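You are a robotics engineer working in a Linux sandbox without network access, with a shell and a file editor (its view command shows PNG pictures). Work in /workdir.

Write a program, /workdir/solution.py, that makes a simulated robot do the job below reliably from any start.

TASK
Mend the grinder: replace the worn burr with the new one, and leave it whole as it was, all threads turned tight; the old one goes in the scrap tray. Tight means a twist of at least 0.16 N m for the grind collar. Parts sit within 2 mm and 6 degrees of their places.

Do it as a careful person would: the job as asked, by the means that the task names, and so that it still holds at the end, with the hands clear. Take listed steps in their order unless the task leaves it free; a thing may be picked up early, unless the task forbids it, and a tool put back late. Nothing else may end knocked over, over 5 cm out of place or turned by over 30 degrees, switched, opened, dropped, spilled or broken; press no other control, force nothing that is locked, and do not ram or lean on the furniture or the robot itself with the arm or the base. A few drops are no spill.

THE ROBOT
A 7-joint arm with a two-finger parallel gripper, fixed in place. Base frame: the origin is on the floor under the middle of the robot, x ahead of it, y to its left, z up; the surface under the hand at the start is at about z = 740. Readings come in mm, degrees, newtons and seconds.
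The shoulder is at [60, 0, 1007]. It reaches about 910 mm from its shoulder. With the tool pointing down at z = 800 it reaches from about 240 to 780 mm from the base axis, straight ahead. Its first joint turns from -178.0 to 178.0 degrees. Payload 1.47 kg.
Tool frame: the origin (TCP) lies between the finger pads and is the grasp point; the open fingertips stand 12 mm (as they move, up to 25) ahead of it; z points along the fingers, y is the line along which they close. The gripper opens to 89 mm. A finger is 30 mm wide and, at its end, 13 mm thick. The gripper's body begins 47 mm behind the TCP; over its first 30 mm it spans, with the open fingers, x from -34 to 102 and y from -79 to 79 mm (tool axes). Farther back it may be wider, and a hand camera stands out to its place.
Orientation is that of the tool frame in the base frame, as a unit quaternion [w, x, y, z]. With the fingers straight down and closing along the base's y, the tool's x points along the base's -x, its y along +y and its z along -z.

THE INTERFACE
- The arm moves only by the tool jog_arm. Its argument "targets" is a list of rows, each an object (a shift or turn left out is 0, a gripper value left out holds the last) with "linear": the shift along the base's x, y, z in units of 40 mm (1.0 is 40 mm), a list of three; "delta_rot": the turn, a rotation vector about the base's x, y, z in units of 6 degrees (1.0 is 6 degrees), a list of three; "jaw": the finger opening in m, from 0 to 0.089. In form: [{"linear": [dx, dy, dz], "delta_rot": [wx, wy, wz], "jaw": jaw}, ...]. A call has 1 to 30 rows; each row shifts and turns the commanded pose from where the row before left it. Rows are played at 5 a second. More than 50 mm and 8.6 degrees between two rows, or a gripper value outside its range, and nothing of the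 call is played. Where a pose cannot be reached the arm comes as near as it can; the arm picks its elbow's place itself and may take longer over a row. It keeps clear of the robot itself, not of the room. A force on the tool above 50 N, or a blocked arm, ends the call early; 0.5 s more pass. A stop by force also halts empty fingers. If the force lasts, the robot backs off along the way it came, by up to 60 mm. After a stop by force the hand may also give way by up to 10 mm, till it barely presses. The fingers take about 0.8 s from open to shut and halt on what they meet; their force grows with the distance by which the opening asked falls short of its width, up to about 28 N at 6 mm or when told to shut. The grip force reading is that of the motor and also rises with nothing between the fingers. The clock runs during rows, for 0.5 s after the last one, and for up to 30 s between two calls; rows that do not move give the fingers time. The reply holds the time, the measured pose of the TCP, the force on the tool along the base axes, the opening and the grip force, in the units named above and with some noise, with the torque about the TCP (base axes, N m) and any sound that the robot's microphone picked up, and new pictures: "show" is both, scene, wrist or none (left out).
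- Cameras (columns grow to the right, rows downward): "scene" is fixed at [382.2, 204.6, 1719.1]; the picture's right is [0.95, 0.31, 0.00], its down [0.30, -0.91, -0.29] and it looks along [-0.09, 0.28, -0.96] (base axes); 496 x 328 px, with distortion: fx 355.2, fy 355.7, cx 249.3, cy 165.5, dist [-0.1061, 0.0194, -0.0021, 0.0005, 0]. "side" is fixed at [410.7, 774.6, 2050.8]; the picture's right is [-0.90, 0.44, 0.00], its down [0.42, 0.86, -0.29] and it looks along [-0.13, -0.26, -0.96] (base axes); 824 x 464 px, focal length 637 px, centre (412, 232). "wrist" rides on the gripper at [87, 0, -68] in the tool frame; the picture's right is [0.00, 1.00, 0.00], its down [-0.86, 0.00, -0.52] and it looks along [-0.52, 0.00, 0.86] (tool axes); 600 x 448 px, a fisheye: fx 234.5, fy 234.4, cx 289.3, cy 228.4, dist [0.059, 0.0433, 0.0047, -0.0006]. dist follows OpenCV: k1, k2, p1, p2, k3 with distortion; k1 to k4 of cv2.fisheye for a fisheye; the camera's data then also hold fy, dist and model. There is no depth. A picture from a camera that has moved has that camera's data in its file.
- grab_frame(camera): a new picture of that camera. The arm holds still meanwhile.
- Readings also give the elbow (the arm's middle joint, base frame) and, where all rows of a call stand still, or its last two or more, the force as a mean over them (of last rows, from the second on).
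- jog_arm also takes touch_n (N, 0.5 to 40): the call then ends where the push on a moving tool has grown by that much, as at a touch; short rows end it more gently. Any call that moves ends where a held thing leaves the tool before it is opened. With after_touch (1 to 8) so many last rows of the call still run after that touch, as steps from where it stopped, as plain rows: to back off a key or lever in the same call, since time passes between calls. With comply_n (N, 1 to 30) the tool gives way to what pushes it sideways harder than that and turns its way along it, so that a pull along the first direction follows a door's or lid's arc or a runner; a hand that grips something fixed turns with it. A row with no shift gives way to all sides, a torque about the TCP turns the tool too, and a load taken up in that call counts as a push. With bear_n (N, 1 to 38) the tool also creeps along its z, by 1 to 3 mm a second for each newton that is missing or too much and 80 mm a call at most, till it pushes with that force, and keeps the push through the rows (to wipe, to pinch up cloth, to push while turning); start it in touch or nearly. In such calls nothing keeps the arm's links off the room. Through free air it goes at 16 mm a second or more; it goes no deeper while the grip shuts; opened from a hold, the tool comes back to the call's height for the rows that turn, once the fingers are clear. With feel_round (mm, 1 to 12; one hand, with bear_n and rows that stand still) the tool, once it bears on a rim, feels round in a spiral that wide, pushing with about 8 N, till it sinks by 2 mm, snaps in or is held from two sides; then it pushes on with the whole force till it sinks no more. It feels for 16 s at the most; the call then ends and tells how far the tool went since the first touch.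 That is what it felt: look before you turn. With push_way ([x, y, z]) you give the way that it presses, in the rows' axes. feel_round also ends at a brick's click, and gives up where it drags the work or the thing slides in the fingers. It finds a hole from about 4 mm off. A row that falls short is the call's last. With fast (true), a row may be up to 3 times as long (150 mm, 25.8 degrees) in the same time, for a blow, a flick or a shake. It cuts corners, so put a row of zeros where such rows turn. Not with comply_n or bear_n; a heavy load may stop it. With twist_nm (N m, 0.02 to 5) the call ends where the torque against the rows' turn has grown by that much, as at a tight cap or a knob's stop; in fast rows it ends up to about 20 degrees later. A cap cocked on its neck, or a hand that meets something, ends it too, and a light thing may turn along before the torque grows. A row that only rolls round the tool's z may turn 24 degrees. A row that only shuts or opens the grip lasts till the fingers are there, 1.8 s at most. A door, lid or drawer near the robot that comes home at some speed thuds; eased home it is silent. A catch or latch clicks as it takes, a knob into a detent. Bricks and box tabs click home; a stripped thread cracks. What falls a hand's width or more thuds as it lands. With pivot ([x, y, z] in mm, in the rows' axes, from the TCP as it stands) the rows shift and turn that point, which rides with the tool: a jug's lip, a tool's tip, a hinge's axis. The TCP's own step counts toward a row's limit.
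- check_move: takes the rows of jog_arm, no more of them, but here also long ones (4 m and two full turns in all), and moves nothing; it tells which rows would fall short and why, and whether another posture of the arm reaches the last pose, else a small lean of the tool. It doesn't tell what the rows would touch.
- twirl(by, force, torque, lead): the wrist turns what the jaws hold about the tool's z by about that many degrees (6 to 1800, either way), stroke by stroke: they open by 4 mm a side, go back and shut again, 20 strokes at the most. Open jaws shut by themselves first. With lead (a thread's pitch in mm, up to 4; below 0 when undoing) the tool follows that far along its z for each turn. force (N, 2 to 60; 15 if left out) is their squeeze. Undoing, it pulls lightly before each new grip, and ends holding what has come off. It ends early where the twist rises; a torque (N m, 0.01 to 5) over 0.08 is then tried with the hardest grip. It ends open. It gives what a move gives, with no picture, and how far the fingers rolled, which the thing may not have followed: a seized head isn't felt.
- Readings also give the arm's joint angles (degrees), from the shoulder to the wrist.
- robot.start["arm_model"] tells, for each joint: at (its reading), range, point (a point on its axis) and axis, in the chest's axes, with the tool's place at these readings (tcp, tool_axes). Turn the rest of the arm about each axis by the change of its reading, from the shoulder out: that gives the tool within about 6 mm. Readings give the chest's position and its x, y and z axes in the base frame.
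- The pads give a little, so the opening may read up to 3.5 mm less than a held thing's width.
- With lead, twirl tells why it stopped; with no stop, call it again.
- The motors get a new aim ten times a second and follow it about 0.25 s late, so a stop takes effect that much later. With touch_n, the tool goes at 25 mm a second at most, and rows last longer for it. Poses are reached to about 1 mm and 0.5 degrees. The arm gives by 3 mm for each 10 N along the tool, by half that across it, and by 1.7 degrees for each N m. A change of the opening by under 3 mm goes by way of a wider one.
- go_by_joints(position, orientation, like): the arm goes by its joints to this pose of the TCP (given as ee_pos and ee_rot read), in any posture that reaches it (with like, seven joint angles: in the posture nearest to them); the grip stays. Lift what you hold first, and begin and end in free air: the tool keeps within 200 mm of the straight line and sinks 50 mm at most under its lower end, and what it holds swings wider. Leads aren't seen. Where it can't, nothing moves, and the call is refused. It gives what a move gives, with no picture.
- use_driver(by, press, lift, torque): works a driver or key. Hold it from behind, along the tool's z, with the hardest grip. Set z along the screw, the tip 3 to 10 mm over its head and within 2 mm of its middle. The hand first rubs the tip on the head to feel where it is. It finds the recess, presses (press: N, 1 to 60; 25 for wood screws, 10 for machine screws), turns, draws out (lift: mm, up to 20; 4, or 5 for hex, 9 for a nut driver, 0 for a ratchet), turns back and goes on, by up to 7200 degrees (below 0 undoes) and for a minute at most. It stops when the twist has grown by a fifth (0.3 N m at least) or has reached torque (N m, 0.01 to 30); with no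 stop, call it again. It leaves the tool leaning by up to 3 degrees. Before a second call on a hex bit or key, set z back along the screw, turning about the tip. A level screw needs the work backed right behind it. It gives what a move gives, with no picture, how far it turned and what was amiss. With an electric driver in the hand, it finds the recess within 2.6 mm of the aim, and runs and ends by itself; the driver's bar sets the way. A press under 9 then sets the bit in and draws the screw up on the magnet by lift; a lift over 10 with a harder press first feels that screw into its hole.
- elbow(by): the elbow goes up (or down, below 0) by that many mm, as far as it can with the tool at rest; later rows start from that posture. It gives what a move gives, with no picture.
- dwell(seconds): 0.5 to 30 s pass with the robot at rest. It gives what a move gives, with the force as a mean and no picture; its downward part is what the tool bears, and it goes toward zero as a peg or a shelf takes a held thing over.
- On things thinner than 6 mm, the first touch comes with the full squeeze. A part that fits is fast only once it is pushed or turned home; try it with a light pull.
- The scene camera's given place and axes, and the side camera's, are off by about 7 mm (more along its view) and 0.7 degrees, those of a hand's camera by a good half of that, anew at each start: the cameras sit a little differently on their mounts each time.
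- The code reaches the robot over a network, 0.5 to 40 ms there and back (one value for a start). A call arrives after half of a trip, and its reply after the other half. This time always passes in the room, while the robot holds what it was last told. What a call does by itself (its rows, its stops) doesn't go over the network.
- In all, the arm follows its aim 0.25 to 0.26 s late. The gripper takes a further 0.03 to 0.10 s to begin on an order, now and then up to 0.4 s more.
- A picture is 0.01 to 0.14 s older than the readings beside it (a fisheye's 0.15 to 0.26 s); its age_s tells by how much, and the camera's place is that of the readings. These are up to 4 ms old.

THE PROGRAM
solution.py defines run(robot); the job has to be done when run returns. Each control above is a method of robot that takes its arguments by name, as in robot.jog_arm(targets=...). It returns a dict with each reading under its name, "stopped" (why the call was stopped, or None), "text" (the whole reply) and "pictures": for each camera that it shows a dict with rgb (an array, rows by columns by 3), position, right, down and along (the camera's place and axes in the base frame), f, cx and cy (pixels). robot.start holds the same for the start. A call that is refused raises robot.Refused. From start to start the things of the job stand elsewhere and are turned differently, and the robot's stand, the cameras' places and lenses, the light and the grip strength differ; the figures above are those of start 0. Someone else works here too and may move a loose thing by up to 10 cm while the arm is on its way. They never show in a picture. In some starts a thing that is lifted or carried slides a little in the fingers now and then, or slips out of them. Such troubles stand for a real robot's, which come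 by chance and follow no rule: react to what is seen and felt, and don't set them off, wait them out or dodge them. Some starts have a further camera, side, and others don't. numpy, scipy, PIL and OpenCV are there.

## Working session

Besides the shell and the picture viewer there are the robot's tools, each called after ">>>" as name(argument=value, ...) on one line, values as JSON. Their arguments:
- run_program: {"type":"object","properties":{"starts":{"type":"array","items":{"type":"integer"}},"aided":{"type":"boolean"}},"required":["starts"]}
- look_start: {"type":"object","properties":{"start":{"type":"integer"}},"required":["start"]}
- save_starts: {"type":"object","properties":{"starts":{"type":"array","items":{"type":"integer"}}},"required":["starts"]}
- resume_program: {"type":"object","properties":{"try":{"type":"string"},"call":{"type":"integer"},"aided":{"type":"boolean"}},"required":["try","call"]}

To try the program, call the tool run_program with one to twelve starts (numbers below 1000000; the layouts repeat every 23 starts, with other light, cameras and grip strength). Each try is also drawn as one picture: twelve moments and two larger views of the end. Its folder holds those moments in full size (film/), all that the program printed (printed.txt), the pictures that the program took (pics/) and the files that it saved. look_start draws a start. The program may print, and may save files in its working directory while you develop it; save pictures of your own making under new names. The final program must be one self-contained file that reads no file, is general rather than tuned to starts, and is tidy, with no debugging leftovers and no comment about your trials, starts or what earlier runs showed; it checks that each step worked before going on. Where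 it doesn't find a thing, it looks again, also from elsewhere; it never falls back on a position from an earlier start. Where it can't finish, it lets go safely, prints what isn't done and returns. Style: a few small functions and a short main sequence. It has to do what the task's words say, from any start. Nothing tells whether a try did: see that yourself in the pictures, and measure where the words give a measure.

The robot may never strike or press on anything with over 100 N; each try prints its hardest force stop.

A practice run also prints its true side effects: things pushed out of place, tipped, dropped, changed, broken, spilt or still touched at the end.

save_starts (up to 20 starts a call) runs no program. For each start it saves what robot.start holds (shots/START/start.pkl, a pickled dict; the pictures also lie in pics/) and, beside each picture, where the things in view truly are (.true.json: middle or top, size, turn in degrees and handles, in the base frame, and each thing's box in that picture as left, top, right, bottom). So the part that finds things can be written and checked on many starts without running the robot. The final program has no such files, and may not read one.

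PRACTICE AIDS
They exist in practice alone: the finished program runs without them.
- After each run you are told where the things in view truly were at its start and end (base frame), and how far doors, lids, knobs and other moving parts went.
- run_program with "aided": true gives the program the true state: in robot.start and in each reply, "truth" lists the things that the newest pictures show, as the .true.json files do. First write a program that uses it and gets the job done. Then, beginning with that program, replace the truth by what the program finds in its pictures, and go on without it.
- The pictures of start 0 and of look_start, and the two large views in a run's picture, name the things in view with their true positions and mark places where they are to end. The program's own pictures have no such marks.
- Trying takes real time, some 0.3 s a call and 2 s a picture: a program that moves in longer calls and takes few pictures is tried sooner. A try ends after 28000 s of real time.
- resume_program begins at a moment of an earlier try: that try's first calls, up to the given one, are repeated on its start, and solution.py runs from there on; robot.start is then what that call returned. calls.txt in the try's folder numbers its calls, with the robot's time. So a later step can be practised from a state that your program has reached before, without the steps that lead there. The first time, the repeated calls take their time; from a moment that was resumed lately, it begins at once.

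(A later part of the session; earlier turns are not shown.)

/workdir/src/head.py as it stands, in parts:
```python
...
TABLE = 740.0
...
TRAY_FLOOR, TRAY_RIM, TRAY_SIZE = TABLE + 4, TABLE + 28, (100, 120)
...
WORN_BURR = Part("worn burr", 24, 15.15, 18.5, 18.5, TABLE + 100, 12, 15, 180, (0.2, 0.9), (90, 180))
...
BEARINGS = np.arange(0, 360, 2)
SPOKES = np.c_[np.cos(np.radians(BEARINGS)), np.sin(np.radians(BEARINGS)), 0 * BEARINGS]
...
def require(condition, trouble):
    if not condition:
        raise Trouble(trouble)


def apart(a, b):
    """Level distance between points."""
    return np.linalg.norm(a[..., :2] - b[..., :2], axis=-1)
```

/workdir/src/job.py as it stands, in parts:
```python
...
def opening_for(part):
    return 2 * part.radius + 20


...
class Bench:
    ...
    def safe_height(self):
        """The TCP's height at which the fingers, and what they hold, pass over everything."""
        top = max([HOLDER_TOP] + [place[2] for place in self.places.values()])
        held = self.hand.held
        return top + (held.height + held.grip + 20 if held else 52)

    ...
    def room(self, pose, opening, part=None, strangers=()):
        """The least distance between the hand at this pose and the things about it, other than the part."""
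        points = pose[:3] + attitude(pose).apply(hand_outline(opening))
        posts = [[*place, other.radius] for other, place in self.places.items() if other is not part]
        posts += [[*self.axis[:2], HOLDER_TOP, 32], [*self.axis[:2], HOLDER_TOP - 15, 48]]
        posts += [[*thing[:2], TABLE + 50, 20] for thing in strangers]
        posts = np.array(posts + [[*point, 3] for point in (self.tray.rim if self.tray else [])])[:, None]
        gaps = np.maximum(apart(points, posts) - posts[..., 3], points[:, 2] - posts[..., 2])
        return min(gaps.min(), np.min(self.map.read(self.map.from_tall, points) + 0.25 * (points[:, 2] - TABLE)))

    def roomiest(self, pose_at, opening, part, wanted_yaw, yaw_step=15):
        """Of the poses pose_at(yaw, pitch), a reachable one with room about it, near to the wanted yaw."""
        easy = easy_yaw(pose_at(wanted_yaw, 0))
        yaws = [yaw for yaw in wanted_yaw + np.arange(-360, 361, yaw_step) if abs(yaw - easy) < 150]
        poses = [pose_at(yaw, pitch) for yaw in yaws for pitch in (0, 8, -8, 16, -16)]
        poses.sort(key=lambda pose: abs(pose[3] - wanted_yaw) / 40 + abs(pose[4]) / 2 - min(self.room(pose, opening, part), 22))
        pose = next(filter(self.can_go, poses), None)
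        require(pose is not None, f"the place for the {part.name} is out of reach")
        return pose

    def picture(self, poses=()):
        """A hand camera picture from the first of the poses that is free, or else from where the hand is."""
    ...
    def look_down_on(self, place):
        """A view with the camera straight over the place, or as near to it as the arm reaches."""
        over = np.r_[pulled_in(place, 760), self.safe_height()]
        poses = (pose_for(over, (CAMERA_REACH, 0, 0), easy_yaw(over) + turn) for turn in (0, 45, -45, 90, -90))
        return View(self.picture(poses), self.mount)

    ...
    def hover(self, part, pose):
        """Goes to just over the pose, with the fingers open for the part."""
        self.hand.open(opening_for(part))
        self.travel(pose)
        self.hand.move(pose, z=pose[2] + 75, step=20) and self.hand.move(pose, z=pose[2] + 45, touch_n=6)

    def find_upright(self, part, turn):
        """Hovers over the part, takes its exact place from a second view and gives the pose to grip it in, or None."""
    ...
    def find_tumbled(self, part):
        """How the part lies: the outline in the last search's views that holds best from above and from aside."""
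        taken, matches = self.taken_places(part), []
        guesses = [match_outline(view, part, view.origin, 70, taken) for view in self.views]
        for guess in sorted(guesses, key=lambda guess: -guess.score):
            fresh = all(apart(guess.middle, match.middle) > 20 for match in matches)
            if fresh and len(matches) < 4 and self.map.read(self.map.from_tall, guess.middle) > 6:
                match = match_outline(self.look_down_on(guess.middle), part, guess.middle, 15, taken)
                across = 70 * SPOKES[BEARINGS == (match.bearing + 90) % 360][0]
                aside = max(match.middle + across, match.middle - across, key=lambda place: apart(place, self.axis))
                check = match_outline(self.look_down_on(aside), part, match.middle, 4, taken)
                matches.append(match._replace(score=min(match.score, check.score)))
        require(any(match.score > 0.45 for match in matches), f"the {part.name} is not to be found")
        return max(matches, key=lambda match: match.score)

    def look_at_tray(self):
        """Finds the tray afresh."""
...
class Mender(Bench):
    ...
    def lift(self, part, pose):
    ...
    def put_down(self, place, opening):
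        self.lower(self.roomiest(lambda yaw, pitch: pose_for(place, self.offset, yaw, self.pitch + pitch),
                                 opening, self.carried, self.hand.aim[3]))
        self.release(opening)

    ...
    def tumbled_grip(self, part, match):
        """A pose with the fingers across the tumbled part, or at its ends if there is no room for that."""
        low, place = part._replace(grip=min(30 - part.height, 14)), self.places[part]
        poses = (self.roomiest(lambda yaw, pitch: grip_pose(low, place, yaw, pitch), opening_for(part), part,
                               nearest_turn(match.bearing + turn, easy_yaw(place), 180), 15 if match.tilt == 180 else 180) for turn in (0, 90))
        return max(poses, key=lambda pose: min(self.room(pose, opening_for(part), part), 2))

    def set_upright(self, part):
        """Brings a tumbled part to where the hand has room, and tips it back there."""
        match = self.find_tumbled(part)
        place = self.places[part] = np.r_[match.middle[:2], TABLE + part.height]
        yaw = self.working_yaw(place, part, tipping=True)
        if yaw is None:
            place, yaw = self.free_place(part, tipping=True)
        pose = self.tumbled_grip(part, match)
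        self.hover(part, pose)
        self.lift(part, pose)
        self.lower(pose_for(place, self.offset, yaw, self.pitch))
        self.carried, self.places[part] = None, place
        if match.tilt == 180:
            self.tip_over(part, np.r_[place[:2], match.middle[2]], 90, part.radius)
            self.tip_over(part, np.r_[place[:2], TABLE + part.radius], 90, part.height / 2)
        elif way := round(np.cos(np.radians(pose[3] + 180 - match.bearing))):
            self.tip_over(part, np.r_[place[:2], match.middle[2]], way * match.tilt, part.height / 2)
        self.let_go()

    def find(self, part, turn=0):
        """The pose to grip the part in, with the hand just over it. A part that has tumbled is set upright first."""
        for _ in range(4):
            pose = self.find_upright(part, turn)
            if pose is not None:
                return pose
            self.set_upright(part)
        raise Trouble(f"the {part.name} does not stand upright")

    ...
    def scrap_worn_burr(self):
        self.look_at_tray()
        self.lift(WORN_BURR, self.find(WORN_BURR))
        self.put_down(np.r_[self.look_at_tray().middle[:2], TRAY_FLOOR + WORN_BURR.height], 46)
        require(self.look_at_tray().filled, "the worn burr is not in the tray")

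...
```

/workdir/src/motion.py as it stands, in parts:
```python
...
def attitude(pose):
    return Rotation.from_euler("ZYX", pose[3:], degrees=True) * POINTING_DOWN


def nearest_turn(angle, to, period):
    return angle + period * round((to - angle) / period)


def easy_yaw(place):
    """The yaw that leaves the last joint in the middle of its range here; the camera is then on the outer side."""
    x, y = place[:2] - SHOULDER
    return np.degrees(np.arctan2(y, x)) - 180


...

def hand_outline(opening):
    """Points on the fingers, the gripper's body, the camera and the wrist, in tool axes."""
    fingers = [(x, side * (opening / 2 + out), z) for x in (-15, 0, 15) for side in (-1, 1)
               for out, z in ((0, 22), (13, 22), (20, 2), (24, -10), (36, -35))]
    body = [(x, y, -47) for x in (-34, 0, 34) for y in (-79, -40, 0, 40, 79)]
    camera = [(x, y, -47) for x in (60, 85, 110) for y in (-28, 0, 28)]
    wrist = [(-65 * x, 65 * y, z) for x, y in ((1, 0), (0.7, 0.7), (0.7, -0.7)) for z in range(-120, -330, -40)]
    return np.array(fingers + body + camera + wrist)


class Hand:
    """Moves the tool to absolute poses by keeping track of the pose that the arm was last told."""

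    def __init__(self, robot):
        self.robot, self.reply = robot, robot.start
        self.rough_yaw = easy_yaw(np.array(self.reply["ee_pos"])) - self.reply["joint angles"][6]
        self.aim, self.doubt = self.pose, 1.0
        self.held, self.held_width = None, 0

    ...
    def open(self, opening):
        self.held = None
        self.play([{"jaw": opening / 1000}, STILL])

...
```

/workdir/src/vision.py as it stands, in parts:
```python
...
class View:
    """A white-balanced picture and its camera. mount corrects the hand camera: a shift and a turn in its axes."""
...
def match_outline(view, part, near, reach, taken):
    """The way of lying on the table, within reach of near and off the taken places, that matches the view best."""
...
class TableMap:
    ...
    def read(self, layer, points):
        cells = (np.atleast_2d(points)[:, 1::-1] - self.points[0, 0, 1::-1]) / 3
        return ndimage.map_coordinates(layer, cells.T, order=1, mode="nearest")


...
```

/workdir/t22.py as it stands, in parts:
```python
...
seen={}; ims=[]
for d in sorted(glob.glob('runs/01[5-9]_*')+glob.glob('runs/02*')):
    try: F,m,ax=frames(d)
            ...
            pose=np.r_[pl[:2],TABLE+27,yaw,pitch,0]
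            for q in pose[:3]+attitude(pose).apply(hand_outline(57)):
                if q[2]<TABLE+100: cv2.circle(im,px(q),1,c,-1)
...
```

View /workdir/v/a.png

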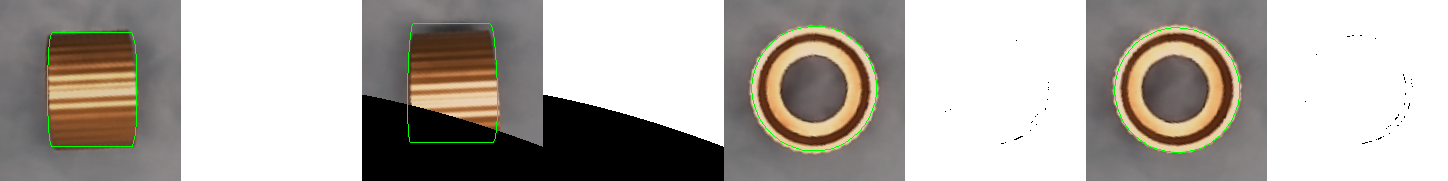

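```bash
cd /workdir; python3 - <<'E'
def sub(path, old, new, count=1):
    s=open(path).read(); assert s.count(old)>=1, (path, old[:60]); open(path,'w').write(s.replace(old,new,count))
M,J='src/motion.py','src/job.py'
s=open(M).read(); a=s.index('def hand_outline'); b=s.index('class Hand')
open(M,'w').write(s[:a]+'''def hand_outline(pose, opening):
    """Points on the fingers, open and closing, the gripper's body, the camera and the wrist, at this pose."""
    fingers = [(x, side * (opening / 2 + out), z) for x in (-15, 0, 15) for side in (-1, 1)
               for out, z in ((-6, 22), (3, 22), (13, 22), (20, 2), (24, -10), (36, -35))]
    body = [(x, y, -47) for x in (-34, 0, 34) for y in (-79, -40, 0, 40, 79)]
    camera = [(x, y, -47) for x in (60, 85, 110) for y in (-28, 0, 28)]
    inward = np.sin(np.radians(easy_yaw(pose) - pose[3]))
    neck = [(-50, y, z) for y in (-35, 0, 35) for z in (-120, -160)]
    wrist = [(x, y * inward, z) for x, y in ((-70, -45), (-70, 0), (-70, 45), (-70, 90), (-70, 135), (-30, 190), (20, 250))
             for z in (-200, -250, -300)]
    return pose[:3] + attitude(pose).apply(fingers + body + camera + neck + wrist)


'''+s[b:])
sub(J,'points = pose[:3] + attitude(pose).apply(hand_outline(opening))','points = hand_outline(pose, opening)')
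sub(J,'[*thing[:2], TABLE + 50, 20]','[*thing[:2], TABLE + 75, 20]')
sub(J,'for pitch in (0, 8, -8, 16, -16)]','for pitch in (0, 8, -8, 16, -16, 24, 32, 40)]')
sub(J,'''                across = 70 * SPOKES[BEARINGS == (match.bearing + 90) % 360][0]
                aside = max(match.middle + across, match.middle - across, key=lambda place: apart(place, self.axis))
                check = match_outline(self.look_down_on(aside), part, match.middle, 4, taken)
''','''                across = nearest_turn(match.bearing + 90, easy_yaw(match.middle), 180)
                aside = View(self.picture([np.r_[match.middle[:2], self.safe_height(), across, 0, 0]]), self.mount)
                check = match_outline(aside, part, match.middle, 4, taken)
''')
sub(J,'''        require(any(match.score > 0.45 for match in matches), f"the {part.name} is not to be found")
        return max(matches, key=lambda match: match.score)
''','''        match = max(matches, key=lambda match: match.score, default=None)
        require(match and match.score > 0.5, f"the {part.name} is not to be found")
        self.places[part] = np.r_[match.middle[:2], TABLE + part.height]
        return match
''')
sub(J,'''    def set_upright(self, part):
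        """Brings a tumbled part to where the hand has room, and tips it back there."""
        match = self.find_tumbled(part)
        place = self.places[part] = np.r_[match.middle[:2], TABLE + part.height]
''','''    def set_upright(self, part, match):
        """Brings a tumbled part to where the hand has room, and tips it back there."""
        place = self.places[part]
''')
sub(J,'''        pose = self.tumbled_grip(part, match)
        self.hover(part, pose)
''','''        pose = self.tumbled_grip(part, match)
''')
sub(J,'''        """A pose with the fingers across the tumbled part, or at its ends if there is no room for that."""''','''        """Hovers over the tumbled part; gives a pose with the fingers across it, or at its ends for want of room."""''')
sub(J,'''        return max(poses, key=lambda pose: min(self.room(pose, opening_for(part), part), 2))
''','''        pose = max(poses, key=lambda pose: min(self.room(pose, opening_for(part), part), 2))
        self.hover(part, pose)
        return pose
''')
sub(J,'''A part that has tumbled is set upright first."""
        for _ in range(4):
            pose = self.find_upright(part, turn)
            if pose is not None:
                return pose
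            self.set_upright(part)
''','''A good part that has tumbled is set upright first."""
        for _ in range(4):
            pose = self.find_upright(part, turn)
            if pose is not None:
                return pose
            match = self.find_tumbled(part)
            if part is WORN_BURR:
                return self.tumbled_grip(part, match)
            self.set_upright(part, match)
''')
sub(J,'''        self.look_at_tray()
        self.lift(WORN_BURR, self.find(WORN_BURR))
        self.put_down(np.r_[self.look_at_tray().middle[:2], TRAY_FLOOR + WORN_BURR.height], 46)
''','''        in_tray = self.look_at_tray().filled
        pose = self.find(WORN_BURR)
        if not in_tray or self.room(pose, opening_for(WORN_BURR), WORN_BURR) > 0:
            self.lift(WORN_BURR, pose)
            self.put_down(np.r_[self.look_at_tray().middle[:2], TRAY_FLOOR + WORN_BURR.height], 50)
''')
sub('t22.py','pose[:3]+attitude(pose).apply(hand_outline(57))','hand_outline(pose,57)')
sub('t22.py',"glob.glob('runs/02*'))","glob.glob('runs/02[15-9]*'),reverse=True)")
E
python3 t22.py | sed -E 's/\[ */[/g; s/\. +/ /g; s/\.\]/]/g'
```

```text
20 [170 530] [-126 18] [126 72] [-144 126] 62 turn [-252 0] -55
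11 [120 480] [-144 0] [-144 108] [198 -72] 24 turn [-270 -36] -55
8 [220 430] [-126 36] [-198 108] [234 -72] 71 turn [-126 -90] -85
7 [270 430] [126 36] [-126 36] [162 126] 111 turn [-198 126] -70
5 [220 430] [-144 36] [-198 126] [-252 18] 46 turn [-126 -90] -85
3 [120 480] [-126 0] [-144 108] [-216 36] 42 turn [-126 -108] 70
2 [220 430] [-126 18] [-144 126] [108 -108] 73 turn [-270 18] -70
13 [220 630] [-126 18] [-216 54] [-126 -90] 24 turn [-252 -54] 55
6 [270 480] [-144 36] [144 -54] [216 -126] 54 turn [-126 -90] 55
16 [170 430] [-126 0] [144 -54] [-162 90] 42 turn [234 -126] 55
12 [170 480] [-126 18] [-144 126] [-216 54] 48 turn [234 -126] 85
1 [120 480] [-126 18] [126 -72] [-144 126] 20 turn [-162 -90] 55
21 [170 530] [-126 18] [144 -36] [126 108] 83 turn [-144 144] -70
19 [220 480] [-126 72] [198 18] [-144 -36] 100 turn [-198 162] -55
14 [120 530] [-144 108] [126 -90] [-216 0] 13 turn [-162 -108] -70
10 [170 530] [-180 0] [108 -90] [216 -72] 23 turn [-90 -126] 70
9 [170 530] [-126 18] [144 18] [-144 126] 39 turn [108 -126] -70
22 [220 530] [-144 36] [-144 144] [72 -126] 74 turn [-270 18] -55
4 [170 530] [126 72] [-126 72] [108 -90] 51 turn [-234 126] -85
18 [220 580] [-126 18] [144 -54] [-162 108] 61 turn [234 -108] 55
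17 [120 430] [-126 0] [-144 108] [126 -90] 33 turn [270 -126] 55
15 [70 530] [-126 18] [-126 144] [-216 -36] 21 turn [-126 -108] 70
```

```bash
cd /workdir; ./mk.sh head.py vision.py motion.py job.py ins.py dbg.py; grep -v -E "^#|find_face.*None|match_outline" runs/025_start36/log.txt | sed -n '/slipped/,$p' | cut -c1-200 | head -24; sed -n '/^#28[5-9] /,/^#29[0-8] /p' runs/025_start36/log.txt | cut -c1-150 | head -24
```

```text
!! TROUBLE in put_down  : the grind collar slipped out of the fingers
>> let_go  grind collar
>> release  grind collar
>> take_off grind collar 
>> free_place grind collar 
   .. is_bare [  4.3 684.  740. ] -> True
== free (array([  4.3, 684. , 779. ]), np.float64(-40.34418225694526))
>> find grind collar 
>> survey  
   .. find_face grind collar [187.3 651.  779. ] 130 -> [227.4 623.6 785.8]
   .. find_face grind collar [227.4 623.6 779. ] 12 -> [214.9 632.5 786.4]
   .. find_face grind collar [ 34.3 825.  779. ] 130 -> [ 37.3 820.8 779.2]
   .. find_face grind collar [ 37.3 820.8 779. ] 12 -> [ 37.1 820.7 778.6]
      | would fall short: row 1, 2, 3 (row 1: the arm is stretched; short by 53.0 mm and 31.0 degrees; no clear posture reaches the last pose from here)
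      | would fall short: row 1, 2, 3 (row 1: the arm is stretched; short by 52.0 mm and 36.0 degrees; no clear posture reaches the last pose from here)
      | would fall short: row 1, 2, 3 (row 1: the arm is stretched; short by 51.0 mm and 38.0 degrees; no clear posture reaches the last pose from here)
      | would fall short: row 1, 2, 3 (row 1: the arm is stretched; short by 53.0 mm and 45.0 degrees; no clear posture reaches the last pose from here)
      | would fall short: row 1, 2, 3 (row 1: the arm is stretched; short by 58.0 mm and 35.0 degrees; no clear posture reaches the last pose from here)
      | would fall short: row 1, 2, 3 (row 1: the arm is stretched; short by 45.0 mm and 31.0 degrees; no clear posture reaches the last pose from here)
      | would fall short: row 1, 2, 3 (row 1: the arm is stretched; short by 58.0 mm and 40.0 degrees; no clear posture reaches the last pose from here)
      | would fall short: row 1, 2, 3 (row 1: the arm is stretched; short by 47.0 mm and 35.0 degrees; no clear posture reaches the last pose from here)
      | would fall short: row 1, 2, 3 (row 1: the arm is stretched; short by 57.0 mm and 44.0 degrees; no clear posture reaches the last pose from here)
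      | would fall short: row 1, 2, 3 (row 1: the arm is stretched; short by 43.0 mm and 25.0 degrees; no clear posture reaches the last pose from here)
      | would fall short: row 1, 2, 3 (row 1: the arm is stretched; short by 47.0 mm and 39.0 degrees; no clear posture reaches the last pose from here)
#285 check_move n=2 
      | would fall short: row 1, 2 (row 1: the arm is stretched; short by 141.0 mm and 76.0 degrees; no clear posture reaches the last pose from here)
!! TROUBLE in find grind collar : the place for the grind collar is out of reach
>> let_go  
#286 jog_arm n=2  t=227.4 p=[41.1, 672.4, 954.3] a=[-88.3, 0.2, 0.0] j7=7.9 F=[-0.04, -0.21, -0.22] T=[0.03, -0.01, 0.01] w=88.3 
#287 jog_arm n=1 {'touch_n': 15} t=228.2 p=[41.1, 672.5, 954.3] a=[-88.3, 0.2, 0.0] j7=7.9 F=[0.17, 0.11, 0.09] T=[0.02, 0.01, -0.01] w=88.3 
#288 jog_arm n=1  t=228.9 p=[41.1, 672.5, 954.3] a=[-88.3, 0.2, 0.0] j7=7.9 F=[0.4, 0.6, 0.1] T=[0.03, -0.04, -0.01] w=88.3 
>> take_off grind collar 
>> free_place grind collar 
#289 check_move n=2 
#290 check_move n=2 
```

View /workdir/runs/025_start36/film.png

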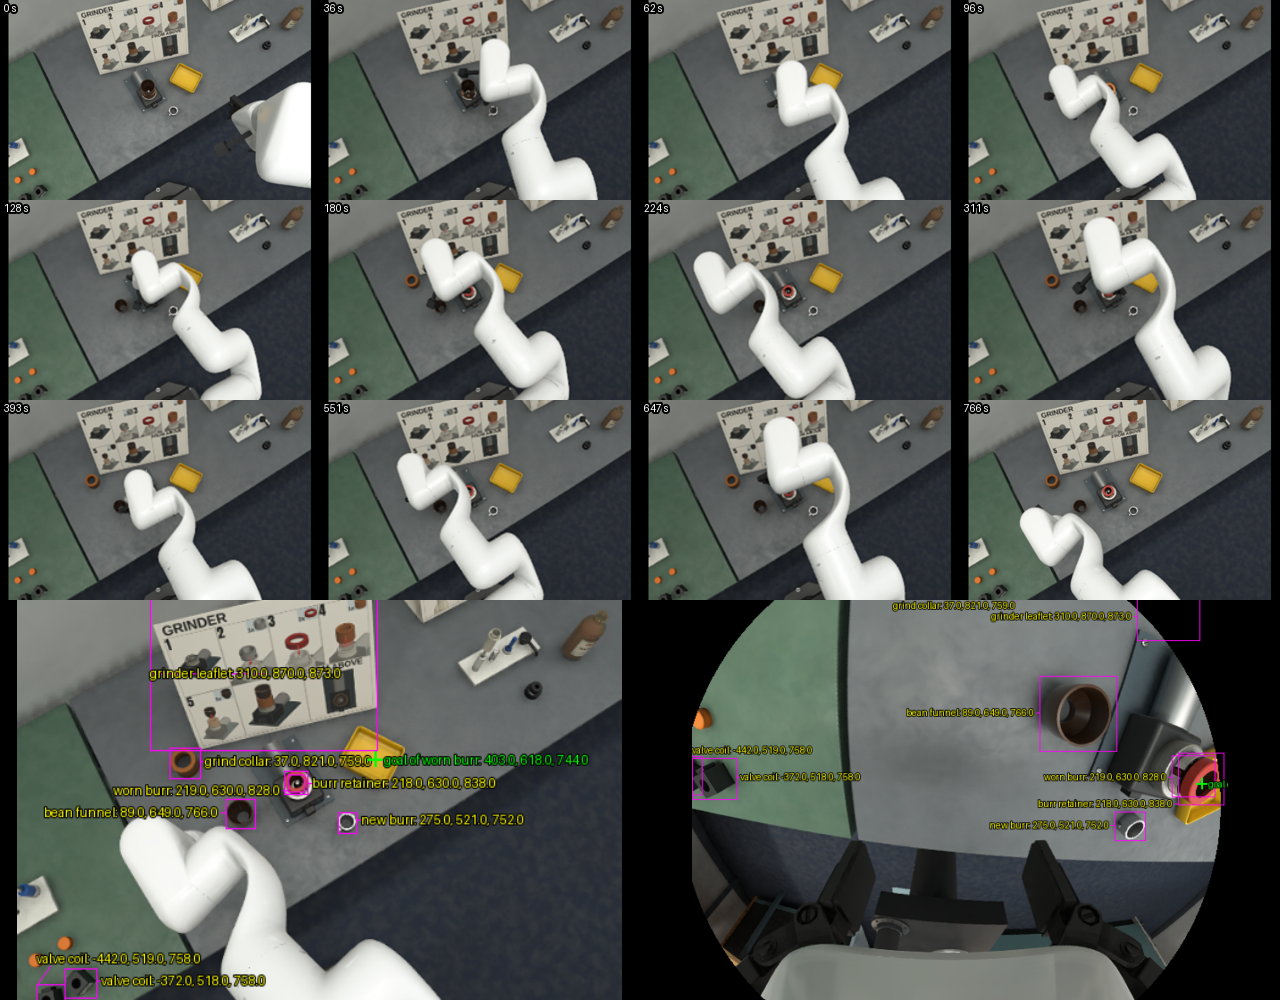

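```bash
cd /workdir; ls; wc -l src/*.py solution.py; cat src/head.py
```

```text
__pycache__
camlib.py
data.py
e1.py
e10.py
e11.py
e2.py
e3.py
e4.py
e5.py
e6.py
e7.py
e8.py
e9.py
lf.py
lib.py
ls_starts.py
mk.sh
mos.py
mounts.pkl
pics
rep.py
rp.py
runs
shots
slips.py
solution.py
src
start0
t1.py
t10.py
t11.py
t12.py
t13.py
t14.py
t15.py
t16.py
t17.py
t18.py
t19.py
t2.py
t20.py
t21.py
t22.py
t23.py
t24.py
t25.py
t26.py
t3.py
t4.py
t5.py
t6.py
t7.py
t8.py
t9.py
v
    45 src/dbg.py
    56 src/head.py
    47 src/ins.py
   478 src/job.py
   409 src/job0.py
   380 src/job1.py
   106 src/motion.py
    94 src/motion0.py
   101 src/motion1.py
     1 src/plan.py
   281 src/vision.py
    66 src/vision0.py
   275 src/vision1.py
    76 src/x1.py
    34 src/x2.py
    24 src/x3.py
  1013 solution.py
  3486 total
"""Mends the grinder: takes it apart, scraps the worn burr, fits the new one and puts it together again.

Lengths are in mm and angles in degrees, in the base frame. A hand pose is (x, y, z, yaw, pitch, roll),
with the fingers down at zero angles. The place of a part is the middle of its top face.
"""
from collections import defaultdict, namedtuple
from contextlib import suppress

import cv2
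import numpy as np
from scipy import ndimage, optimize
from scipy.spatial.transform import Rotation

TABLE = 740.0
HOLDER_TOP = TABLE + 88
TRAY_FLOOR, TRAY_RIM, TRAY_SIZE = TABLE + 4, TABLE + 28, (100, 120)
THREAD_RISE, THREAD_TURN = 1.5 / 360, 1075  # mm for each degree, and degrees from loose to tight
TIGHT = 0.26  # N m, with a margin over the 0.16 asked for

# bore, radius, foot: the radii of its top opening, its body and its lower end; seat: its place's height in the grinder;
# entry: the depth of its close fit; grip: the TCP's height over its place; symmetry: the turn that leaves it as it was;
# redness: the range of log(red / green) seen from above; tilts: the ways it can come to rest, other than upright.
Part = namedtuple("Part", "name height bore radius foot seat entry grip symmetry redness tilts")
FUNNEL = Part("bean funnel", 52, 25.1, 27.5, 16, TABLE + 159, 10, -10, 360, (0.15, 0.7), (63, 90, 180))
COLLAR = Part("grind collar", 39, 18.6, 28.3, 28.3, TABLE + 117, 6, -9, 360, (-0.1, 0.75), (90, 180))
RETAINER = Part("burr retainer", 11, 14.1, 22.5, 22.5, TABLE + 104, 7, 14, 360, (0.25, 1.5), (90, 180))
WORN_BURR = Part("worn burr", 24, 15.15, 18.5, 18.5, TABLE + 100, 12, 15, 180, (0.2, 0.9), (90, 180))
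NEW_BURR = WORN_BURR._replace(name="new burr", redness=(-0.2, 0.15))
Match = namedtuple("Match", "score middle tilt bearing")
Tray = namedtuple("Tray", "middle rim whole filled")

UP = np.array([0, 0, 1.0])
SHOULDER = np.array([60.0, 0])
STEEPEST = (-25, 65)  # the pitches between which the hand clears the table
CAMERA_REACH = 87  # the hand camera stands this far out along the tool's x
CAMERA_SEAT = np.array([0, -39.3, -102.2])  # the same camera from the TCP, in its own axes
POINTING_DOWN = Rotation.from_quat([0, 1, 0, 0])
STILL = {"linear": [0, 0, 0]}
BEARINGS = np.arange(0, 360, 2)
SPOKES = np.c_[np.cos(np.radians(BEARINGS)), np.sin(np.radians(BEARINGS)), 0 * BEARINGS]


class Trouble(Exception):
    """A step did not work out."""


def require(condition, trouble):
    if not condition:
        raise Trouble(trouble)


def apart(a, b):
    """Level distance between points."""
    return np.linalg.norm(a[..., :2] - b[..., :2], axis=-1)
```

```bash
cd /workdir; cat src/vision.py
```

```text
# ---------------------------------------------------------------- seeing

def tones(colours):
    """Redness, yellowness and lightness, as logarithms."""
    red, green, blue = np.moveaxis(np.log(colours + 5), -1, 0)
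    return np.array([red - green, green - blue, (red + green + blue) / 3])


def is_yellow(colours):
    red, yellow, light = tones(colours)
    return (yellow - red > 0.3) & (yellow > 0.35) & (light > 4.1)


def is_brown(colours):
    red, yellow, light = tones(colours)
    return (red > 0.14) & (yellow > 0.05) & (light < 4.1)


def has_colour(colours, part):
    redness = tones(colours)[0]
    return (redness > part.redness[0]) & (redness < part.redness[1])


class View:
    """A white-balanced picture and its camera. mount corrects the hand camera: a shift and a turn in its axes."""

    def __init__(self, picture, mount=np.zeros(6)):
        self.picture = picture
        image = picture["rgb"].astype(np.float32)
        red, yellow, light = tones(image)
        grey = (abs(red) < 0.2) & (abs(yellow) < 0.2) & (light > 3.8) & (light < 5.4)
        self.image = image * (120 / np.median(image[grey], axis=0) if grey.any() else 1)
        self.origin, self.axes = camera_of(picture, mount)

    def colours(self, points):
        """The colours at a 2-D array of points, NaN where the picture does not show them."""
        lens, k = self.picture, self.picture.get("dist", [0] * 5)
        x, y, z = np.moveaxis((points - self.origin) @ self.axes.T, -1, 0)
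        across = np.hypot(x, y) + 1e-9
        angle = np.arctan2(across, z)
        if lens.get("model") == "fisheye":
            scale, shown = angle * np.polyval([*k[3::-1], 1], angle ** 2) / across, angle < 1.1
        else:
            z = np.maximum(z, 1)
            scale, shown = np.polyval([k[4], k[1], k[0], 1], (across / z) ** 2) / z, angle < 0.9
        columns = np.where(shown, lens["cx"] + lens["f"] * scale * x, -9)
        rows = np.where(shown, lens["cy"] + lens.get("fy", lens["f"]) * scale * y, -9)
        return cv2.remap(self.image, np.float32(columns), np.float32(rows), cv2.INTER_LINEAR, borderValue=(np.nan,) * 3)


def camera_of(picture, mount):
    axes = np.array([picture[name] for name in ("right", "down", "along")])
    origin = picture["tcp"] + (CAMERA_SEAT + mount[:3]) @ axes if "tcp" in picture else np.array(picture["position"])
    return origin, Rotation.from_rotvec(mount[3:], degrees=True).as_matrix() @ axes


def at_height(origin, points, z):
    """Where the sight lines through the points pass the height z."""
    return origin + (points - origin) * (z - origin[2]) / (points[..., 2:] - origin[2])


def grid(xy, z, half, cell):
    x, y = np.meshgrid(*[np.arange(-half, half + cell / 2, cell)] * 2)
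    return np.stack([x + xy[0], y + xy[1], np.full(x.shape, z)], -1)


def peaks(score, points, floor, spacing=9):
    """The points at which the score peaks above the floor, best first."""
    score = score + 1e-9 * np.arange(score.size).reshape(score.shape)
    chosen = (score == ndimage.maximum_filter(score, spacing)) & (score > floor)
    return points[chosen][np.argsort(-score[chosen])]


def face_level(view, part, points):
    """A level that is higher on the part's top face than in its bore."""
    return np.sqrt(view.colours(points)) @ ((1, -0.4, 0) if part is RETAINER else (1, 0, 0))


def bore_guesses(view, part, near, reach):
    """Places at the height of near, and within reach of it, that are ringed like the part's bore."""
    points = grid(near, near[2], round(reach) + 32, 1.0)
    slope = np.nan_to_num(np.gradient(cv2.GaussianBlur(face_level(view, part, points), (5, 5), 1)))
    slope /= np.hypot(*slope) + 0.08
    outward = np.mgrid[-30:31, -30:31]
    distance = np.hypot(*outward) + 1e-9
    band = np.exp(-0.5 * (distance - part.bore) ** 2)
    score = sum(cv2.filter2D(s, -1, band * o / distance / band.sum()) for s, o in zip(slope, outward))
    return peaks(score * (apart(points, near) <= reach), points, 0.12)[:4]


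def bore_edge(view, part, place, reach):
    """Points of the bore's edge, looked for within reach of where it would be."""
    points = place + SPOKES[:, None] * (part.bore + np.arange(-reach - 1, reach + 1.05, 0.1))[:, None]
    slope = np.nan_to_num(ndimage.gaussian_filter1d(face_level(view, part, points), 4, order=1))[:, 10:-10]
    steepest = slope.argmax(1)
    clear = (steepest > 0) & (steepest < slope.shape[1] - 1) & (slope.max(1) > 0.012)
    return points[np.arange(len(points)), steepest + 10][clear]


def fit_bore(view, part, guess):
    """The place that fits the bore's edge best, height included, and the share of the edge that agrees."""
    place = guess
    for reach in (1.5, 1.2, 1.0):
        edge = bore_edge(view, part, place, reach)
        if len(edge) < 40:
            return place, 0
        fit = optimize.least_squares(lambda p: apart(at_height(view.origin, edge, p[2]), p) - part.bore,
                                     place, loss="cauchy", f_scale=0.3)
        place = fit.x
    right_size = abs(place[2] - guess[2]) < 6 + 0.07 * (view.origin[2] - guess[2])
    return place, right_size * np.sum(abs(fit.fun) < 0.6) / len(SPOKES)


def find_bore(view, part, near, reach):
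    """The part's place as one slanting view shows it, or None."""
    fits = [fit_bore(view, part, guess) for guess in bore_guesses(view, part, near, reach)]
    return next((place for place, share in fits if share > 0.45), None)


def find_face(view, part, near, reach):
    """The place of a top face with the part's bore, outline and colour, seen from above, or None."""
    for guess in bore_guesses(view, part, near, reach):
        place, share = fit_bore(view, part, guess)
        radii = np.arange(part.bore - 8, part.radius + 1.8, 0.2)
        colours = view.colours(place + SPOKES[:, None] * radii[:, None])
        step = np.linalg.norm(ndimage.gaussian_filter1d(np.sqrt(colours), 2, axis=1, order=1), axis=-1)
        outlined = np.mean(step[:, radii > part.radius - 1.3].max(1) > 0.08)
        band = radii < part.bore - 1.5 if part is FUNNEL else (radii > part.bore + 1) & (radii < part.radius - 1)
        if share > 0.6 and outlined > 0.5 and has_colour(colours[:, band], part).mean() > 0.85:
            return place
    return None


def cross_sight(view, part, place):
    """The place seen from above, with the height that this slanting view gives it, or None if the part is not there."""
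    places = place + UP * np.arange(-10, 16, 0.25)[:, None]
    near_side = SPOKES[SPOKES @ (view.origin - place) > -0.2 * apart(view.origin, place)]
    outside, inside = (face_level(view, part, places[:, None] + near_side * (part.bore + step)) for step in (0.6, -0.6))
    contrast = np.sqrt(np.nan_to_num(outside - inside).clip(0)).mean(1)
    seen = places[contrast.argmax()]
    seen[2] = next((z for z in (TABLE + part.height, part.seat) if abs(z - seen[2]) < 2.6), seen[2])
    return seen if contrast.max() > 0.97 else None


def rims(part, tilt, bearing):
    """Points on the part's rims, from its middle, when its top is tilted toward that bearing."""
    profile = (part.foot, -0.5), (part.radius - 1, -0.08), (part.radius, 0.5)
    circles = [SPOKES[::4] * radius + UP * part.height * z for radius, z in profile]
    return Rotation.from_euler("ZY", (bearing, tilt), degrees=True).apply(np.vstack(circles))


def edge_field(image):
    """Edges as complex numbers at twice their direction, so that it does not matter which side is the brighter."""
    down, across = np.gradient(ndimage.gaussian_filter(np.atleast_3d(image), (1, 1, 0)), axis=(0, 1))
    return np.nan_to_num((across + 1j * down) ** 2).sum(-1)


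def match_outline(view, part, near, reach, taken):
    """The way of lying on the table, within reach of near and off the taken places, that matches the view best."""
    points = grid(near, TABLE + 20, reach + 45, 1.0)
    allowed = np.all([apart(points, near) < reach] + [apart(points, place) > 40 for place in taken], axis=0)
    colours = view.colours(points)
    edges, coloured = edge_field(np.sqrt(colours)), np.float64(has_colour(colours, part) & ~is_yellow(colours))
    edges /= abs(edges) + 0.12 ** 2
    matches = []
    for tilt in part.tilts:
        for bearing in range(0, 360, 10) if tilt < 180 else [0]:
            body = rims(part, tilt, bearing)
            middle = np.r_[near[:2], TABLE - body[:, 2].min()]
            outline = at_height(view.origin, middle + body, TABLE + 20) - at_height(view.origin, middle, TABLE + 20)
            shape = cv2.fillConvexPoly(np.zeros((91, 91)), cv2.convexHull(np.int32((outline[:, :2] + 45) * 16)), 1, shift=4)
            border, band = edge_field(shape), shape - ndimage.binary_erosion(shape, iterations=6)
            score = cv2.filter2D(edges.real, -1, border.real) + cv2.filter2D(edges.imag, -1, border.imag)
            score *= np.minimum(1, cv2.filter2D(coloured, -1, band) / band.sum() / 0.45) * allowed / abs(border).sum()
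            best = np.unravel_index(score.argmax(), score.shape)
            matches.append(Match(score[best], at_height(view.origin, points[best], middle[2]), tilt, bearing))
    return max(matches, key=lambda match: match.score)


def bright_pair(view, centre, radii):
    """The bearing of two opposite bright patches (lugs or slots) on a circle, and how clearly they show."""
    ring = np.nan_to_num(view.colours(centre + SPOKES[:, None] * radii[:, None])).mean((1, 2))
    folded = ndimage.gaussian_filter1d(ring.reshape(2, -1).mean(0), 1.5, mode="wrap")
    rise = folded.max() - np.median(folded)
    weight = np.maximum(0, folded - folded.max() + rise / 2)
    return np.angle(weight @ np.exp(2j * np.radians(BEARINGS[:len(folded)])), deg=True) / 2, rise


def calibrate(pictures, place):
    """The hand camera's mount and the funnel's place that agree with its rim in all of these pictures."""
    def misfit(guess):
        errors = [guess[:3] / 8, guess[3:6] / 0.8]
        for picture, rays in sights:
            origin, axes = camera_of(picture, guess[:6])
            errors.append(apart(at_height(origin, origin + rays @ axes, FUNNEL.seat), guess[6:8]) - guess[8])
        return np.concatenate(errors)

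    guess = np.r_[np.zeros(6), place[:2], FUNNEL.bore]
    for reach in (22, 12, 3, 3):
        sights = []
        for picture in pictures:
            view = View(picture, guess[:6])
            seen = find_bore(view, FUNNEL, np.r_[guess[6:8], FUNNEL.seat], reach)
            if seen is not None:
                sights.append((picture, (bore_edge(view, FUNNEL, seen, 1.0) - view.origin) @ view.axes.T))
        require(len(sights) > len(pictures) / 2, "the funnel's rim does not show")
        fit = optimize.least_squares(misfit, guess, loss="soft_l1", f_scale=0.2)
        guess = fit.x
    require(np.median(abs(fit.fun)) < 0.5 and abs(guess[8] - FUNNEL.bore) < 1, "the views of the funnel disagree")
    return guess[:6], np.r_[guess[6:8], FUNNEL.seat]


def funnel_guesses(views):
    """Places within the arm's reach where the views show a dark brown disc at the funnel's height."""
    points, score = grid(SHOULDER, FUNNEL.seat, 760, 4), 0
    for view in views:
        brown = np.float32(is_brown(view.colours(points)))
        score += np.maximum(0, ndimage.gaussian_filter(brown, 3) - 1.3 * ndimage.gaussian_filter(brown, 9))
    distance = apart(points, SHOULDER)
    return peaks(score * (distance > 300) * (distance < 720), points, 0.3, 25)[:4]


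def find_tray(view, near, reach):
    """The largest yellow patch: its middle and rim, whether it has the tray's size, and whether something lies in it."""
    points = grid(near, TRAY_RIM, reach, 2.0)
    colours = view.colours(points)
    outlines, _ = cv2.findContours(np.uint8(is_yellow(colours)), cv2.RETR_EXTERNAL, cv2.CHAIN_APPROX_NONE)
    outline = max(outlines, key=cv2.contourArea, default=None)
    if outline is None or cv2.contourArea(outline) < 800:
        return None
    box = cv2.minAreaRect(outline)
    green = colours[cv2.fillConvexPoly(np.zeros(points.shape[:2]), np.int32(cv2.boxPoints(box)), 1) > 0, 1]
    corners = points[0, 0] + 2 * np.c_[cv2.boxPoints(box), np.zeros(4)]
    return Tray(corners.mean(0), np.vstack(np.linspace(corners, np.roll(corners, 1, 0), 12)),
                np.allclose(2 * np.sort(box[1]), TRAY_SIZE, atol=9), np.sum(green < 0.3 * np.nanmedian(green)) > 37)


def table_tones(view, points, sample):
    """Which points look like the bare table at the sample points, and which are pale."""
    colours = cv2.GaussianBlur(view.colours(points), (3, 3), 0)
    red, yellow, light = (tone - np.nanmedian(tone[sample]) for tone in tones(colours))
    plain = (abs(red) < 0.07) & (abs(yellow) < 0.07) & (abs(light) < 0.45) & (np.hypot(*np.gradient(light)) < 0.05)
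    return plain, (light > 0.25) & (yellow < 0.3)


def is_bare(view, spot):
    points = grid(spot, TABLE, 51, 3.0)
    disc = apart(points, spot) < 49
    return table_tones(view, points, disc)[0][disc].mean() > 0.98


class TableMap:
    """What views from above show of the table round the grinder.

    room: how far the table is bare round each point; from_tall: how far each point is from anything large and pale,
    like the leaflet; things: the middles of what stands on the table.
    """

    def __init__(self, views, axis):
        self.points = points = grid(axis, TABLE, 450, 3.0)
        around = (apart(points, axis) > 70) & (apart(points, axis) < 170)
        bare = pale = False
        for view in views:
            plain, light = table_tones(view, points, around)
            patches, _ = ndimage.label(ndimage.binary_opening(plain, iterations=2))
            bare |= (patches > 0) & (np.bincount(patches[around], minlength=patches.size) > 400)[patches]
            pale |= light
        tall = ndimage.binary_opening(~bare & pale & (apart(points, axis) > 135), iterations=4)
        self.room = 3 * depth_in(bare)
        self.from_tall = 3 * (depth_in(~tall) - depth_in(tall))
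        on_table = ndimage.uniform_filter(np.float32(bare), 31) > 0.3
        self.things = peaks(3 * ndimage.gaussian_filter(depth_in(~bare), 1) * on_table, points, 7, 13)

    def read(self, layer, points):
        cells = (np.atleast_2d(points)[:, 1::-1] - self.points[0, 0, 1::-1]) / 3
        return ndimage.map_coordinates(layer, cells.T, order=1, mode="nearest")


def depth_in(mask):
    return ndimage.distance_transform_edt(np.pad(mask, 1))[1:-1, 1:-1]
```

```bash
cd /workdir; cat src/motion.py
```

```text
# ---------------------------------------------------------------- moving

def attitude(pose):
    return Rotation.from_euler("ZYX", pose[3:], degrees=True) * POINTING_DOWN


def nearest_turn(angle, to, period):
    return angle + period * round((to - angle) / period)


def easy_yaw(place):
    """The yaw that leaves the last joint in the middle of its range here; the camera is then on the outer side."""
    x, y = place[:2] - SHOULDER
    return np.degrees(np.arctan2(y, x)) - 180


def pose_for(place, offset, yaw, pitch=0):
    """The hand pose that brings the point at this offset from the TCP, in tool axes, to the place."""
    pose = np.r_[place, yaw, pitch, 0]
    pose[:3] -= attitude(pose).apply(offset)
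    return pose


def rows_between(start, goal, step, turn):
    change = goal - start
    count = int(np.ceil(max(1, np.linalg.norm(change[:3]) / step, np.linalg.norm(change[3:]) / turn)))
    turns = [attitude(start + change * k / count) for k in range(count + 1)]
    return [{"linear": (change[:3] / count / 40).tolist(), "delta_rot": ((b * a.inv()).as_rotvec(degrees=True) / 6).tolist()}
            for a, b in zip(turns, turns[1:])]


def hand_outline(pose, opening):
    """Points on the fingers, open and closing, the gripper's body, the camera and the wrist, at this pose."""
    fingers = [(x, side * (opening / 2 + out), z) for x in (-15, 0, 15) for side in (-1, 1)
               for out, z in ((-6, 22), (3, 22), (13, 22), (20, 2), (24, -10), (36, -35))]
    body = [(x, y, -47) for x in (-34, 0, 34) for y in (-79, -40, 0, 40, 79)]
    camera = [(x, y, -47) for x in (60, 85, 110) for y in (-28, 0, 28)]
    inward = np.sin(np.radians(easy_yaw(pose) - pose[3]))
    neck = [(-50, y, z) for y in (-35, 0, 35) for z in (-120, -160)]
    wrist = [(x, y * inward, z) for x, y in ((-70, -45), (-70, 0), (-70, 45), (-70, 90), (-70, 135), (-30, 190), (20, 250))
             for z in (-200, -250, -300)]
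    return pose[:3] + attitude(pose).apply(fingers + body + camera + neck + wrist)


class Hand:
    """Moves the tool to absolute poses by keeping track of the pose that the arm was last told."""

    def __init__(self, robot):
        self.robot, self.reply = robot, robot.start
        self.rough_yaw = easy_yaw(np.array(self.reply["ee_pos"])) - self.reply["joint angles"][6]
        self.aim, self.doubt = self.pose, 1.0
        self.held, self.held_width = None, 0

    @property
    def pose(self):
        w, x, y, z = self.reply["ee_rot"]
        angles = (Rotation.from_quat([x, y, z, w]) * POINTING_DOWN.inv()).as_euler("ZYX", degrees=True)
        return np.r_[self.reply["ee_pos"], nearest_turn(angles[0], self.rough_yaw, 360), angles[1:]]

    def can_reach(self, *poses):
        rows = [row for a, b in zip((self.aim, *poses), poses) for row in rows_between(a, b, 400, 90)]
        return "would fall short" not in self.robot.check_move(targets=rows)

    def play(self, rows, **options):
        for first in range(0, len(rows), 30):
            self.reply = self.robot.jog_arm(targets=rows[first:first + 30], **options)
            if self.reply["stopped"] or "out of reach" in self.reply["text"]:
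                return False
        return True

    def move(self, goal=None, z=None, yaw=None, step=40, turn=8, rest=0, loaded=False, **options):
        """Goes straight to the goal, or to that height or yaw. Tells whether it got there without a stop."""
        start, goal = self.aim, np.array(self.aim if goal is None else goal)
        goal[2:4] = goal[2] if z is None else z, goal[3] if yaw is None else yaw
        self.rough_yaw = (start[3] + goal[3]) / 2
        arrived = self.play(rows_between(start, goal, step, turn) + [STILL] * rest, **options)
        if not arrived or "bear_n" in options:
            self.aim, self.doubt = self.pose, 0.5
        elif loaded:
            self.aim = goal
        else:
            scatter = (0.35 + min(np.linalg.norm(goal - start), 40) / 40) ** 2
            weight = self.doubt / (self.doubt + scatter)
            self.aim, self.doubt = goal + weight * (self.pose - goal), self.doubt * (1 - weight) + 0.01
        if self.held and self.reply["width"] < self.held_width - 8:
            part, self.held = self.held, None
            raise Trouble(f"the {part.name} slipped out of the fingers")
        return arrived

    def centre_on(self, goal):
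        for _ in range(6):
            self.move(goal)
            if apart(self.pose, goal) < 0.45:
                break

    def open(self, opening):
        self.held = None
        self.play([{"jaw": opening / 1000}, STILL])

    def close_on(self, part):
        self.play([{"jaw": 0}, STILL, STILL])
        width = self.reply["width"]
        require(min(part.height, 2 * part.radius) - 4 < width < 2 * part.radius + 12, f"the fingers missed the {part.name}")
        self.held, self.held_width = part, min(width, 2 * part.radius)
```

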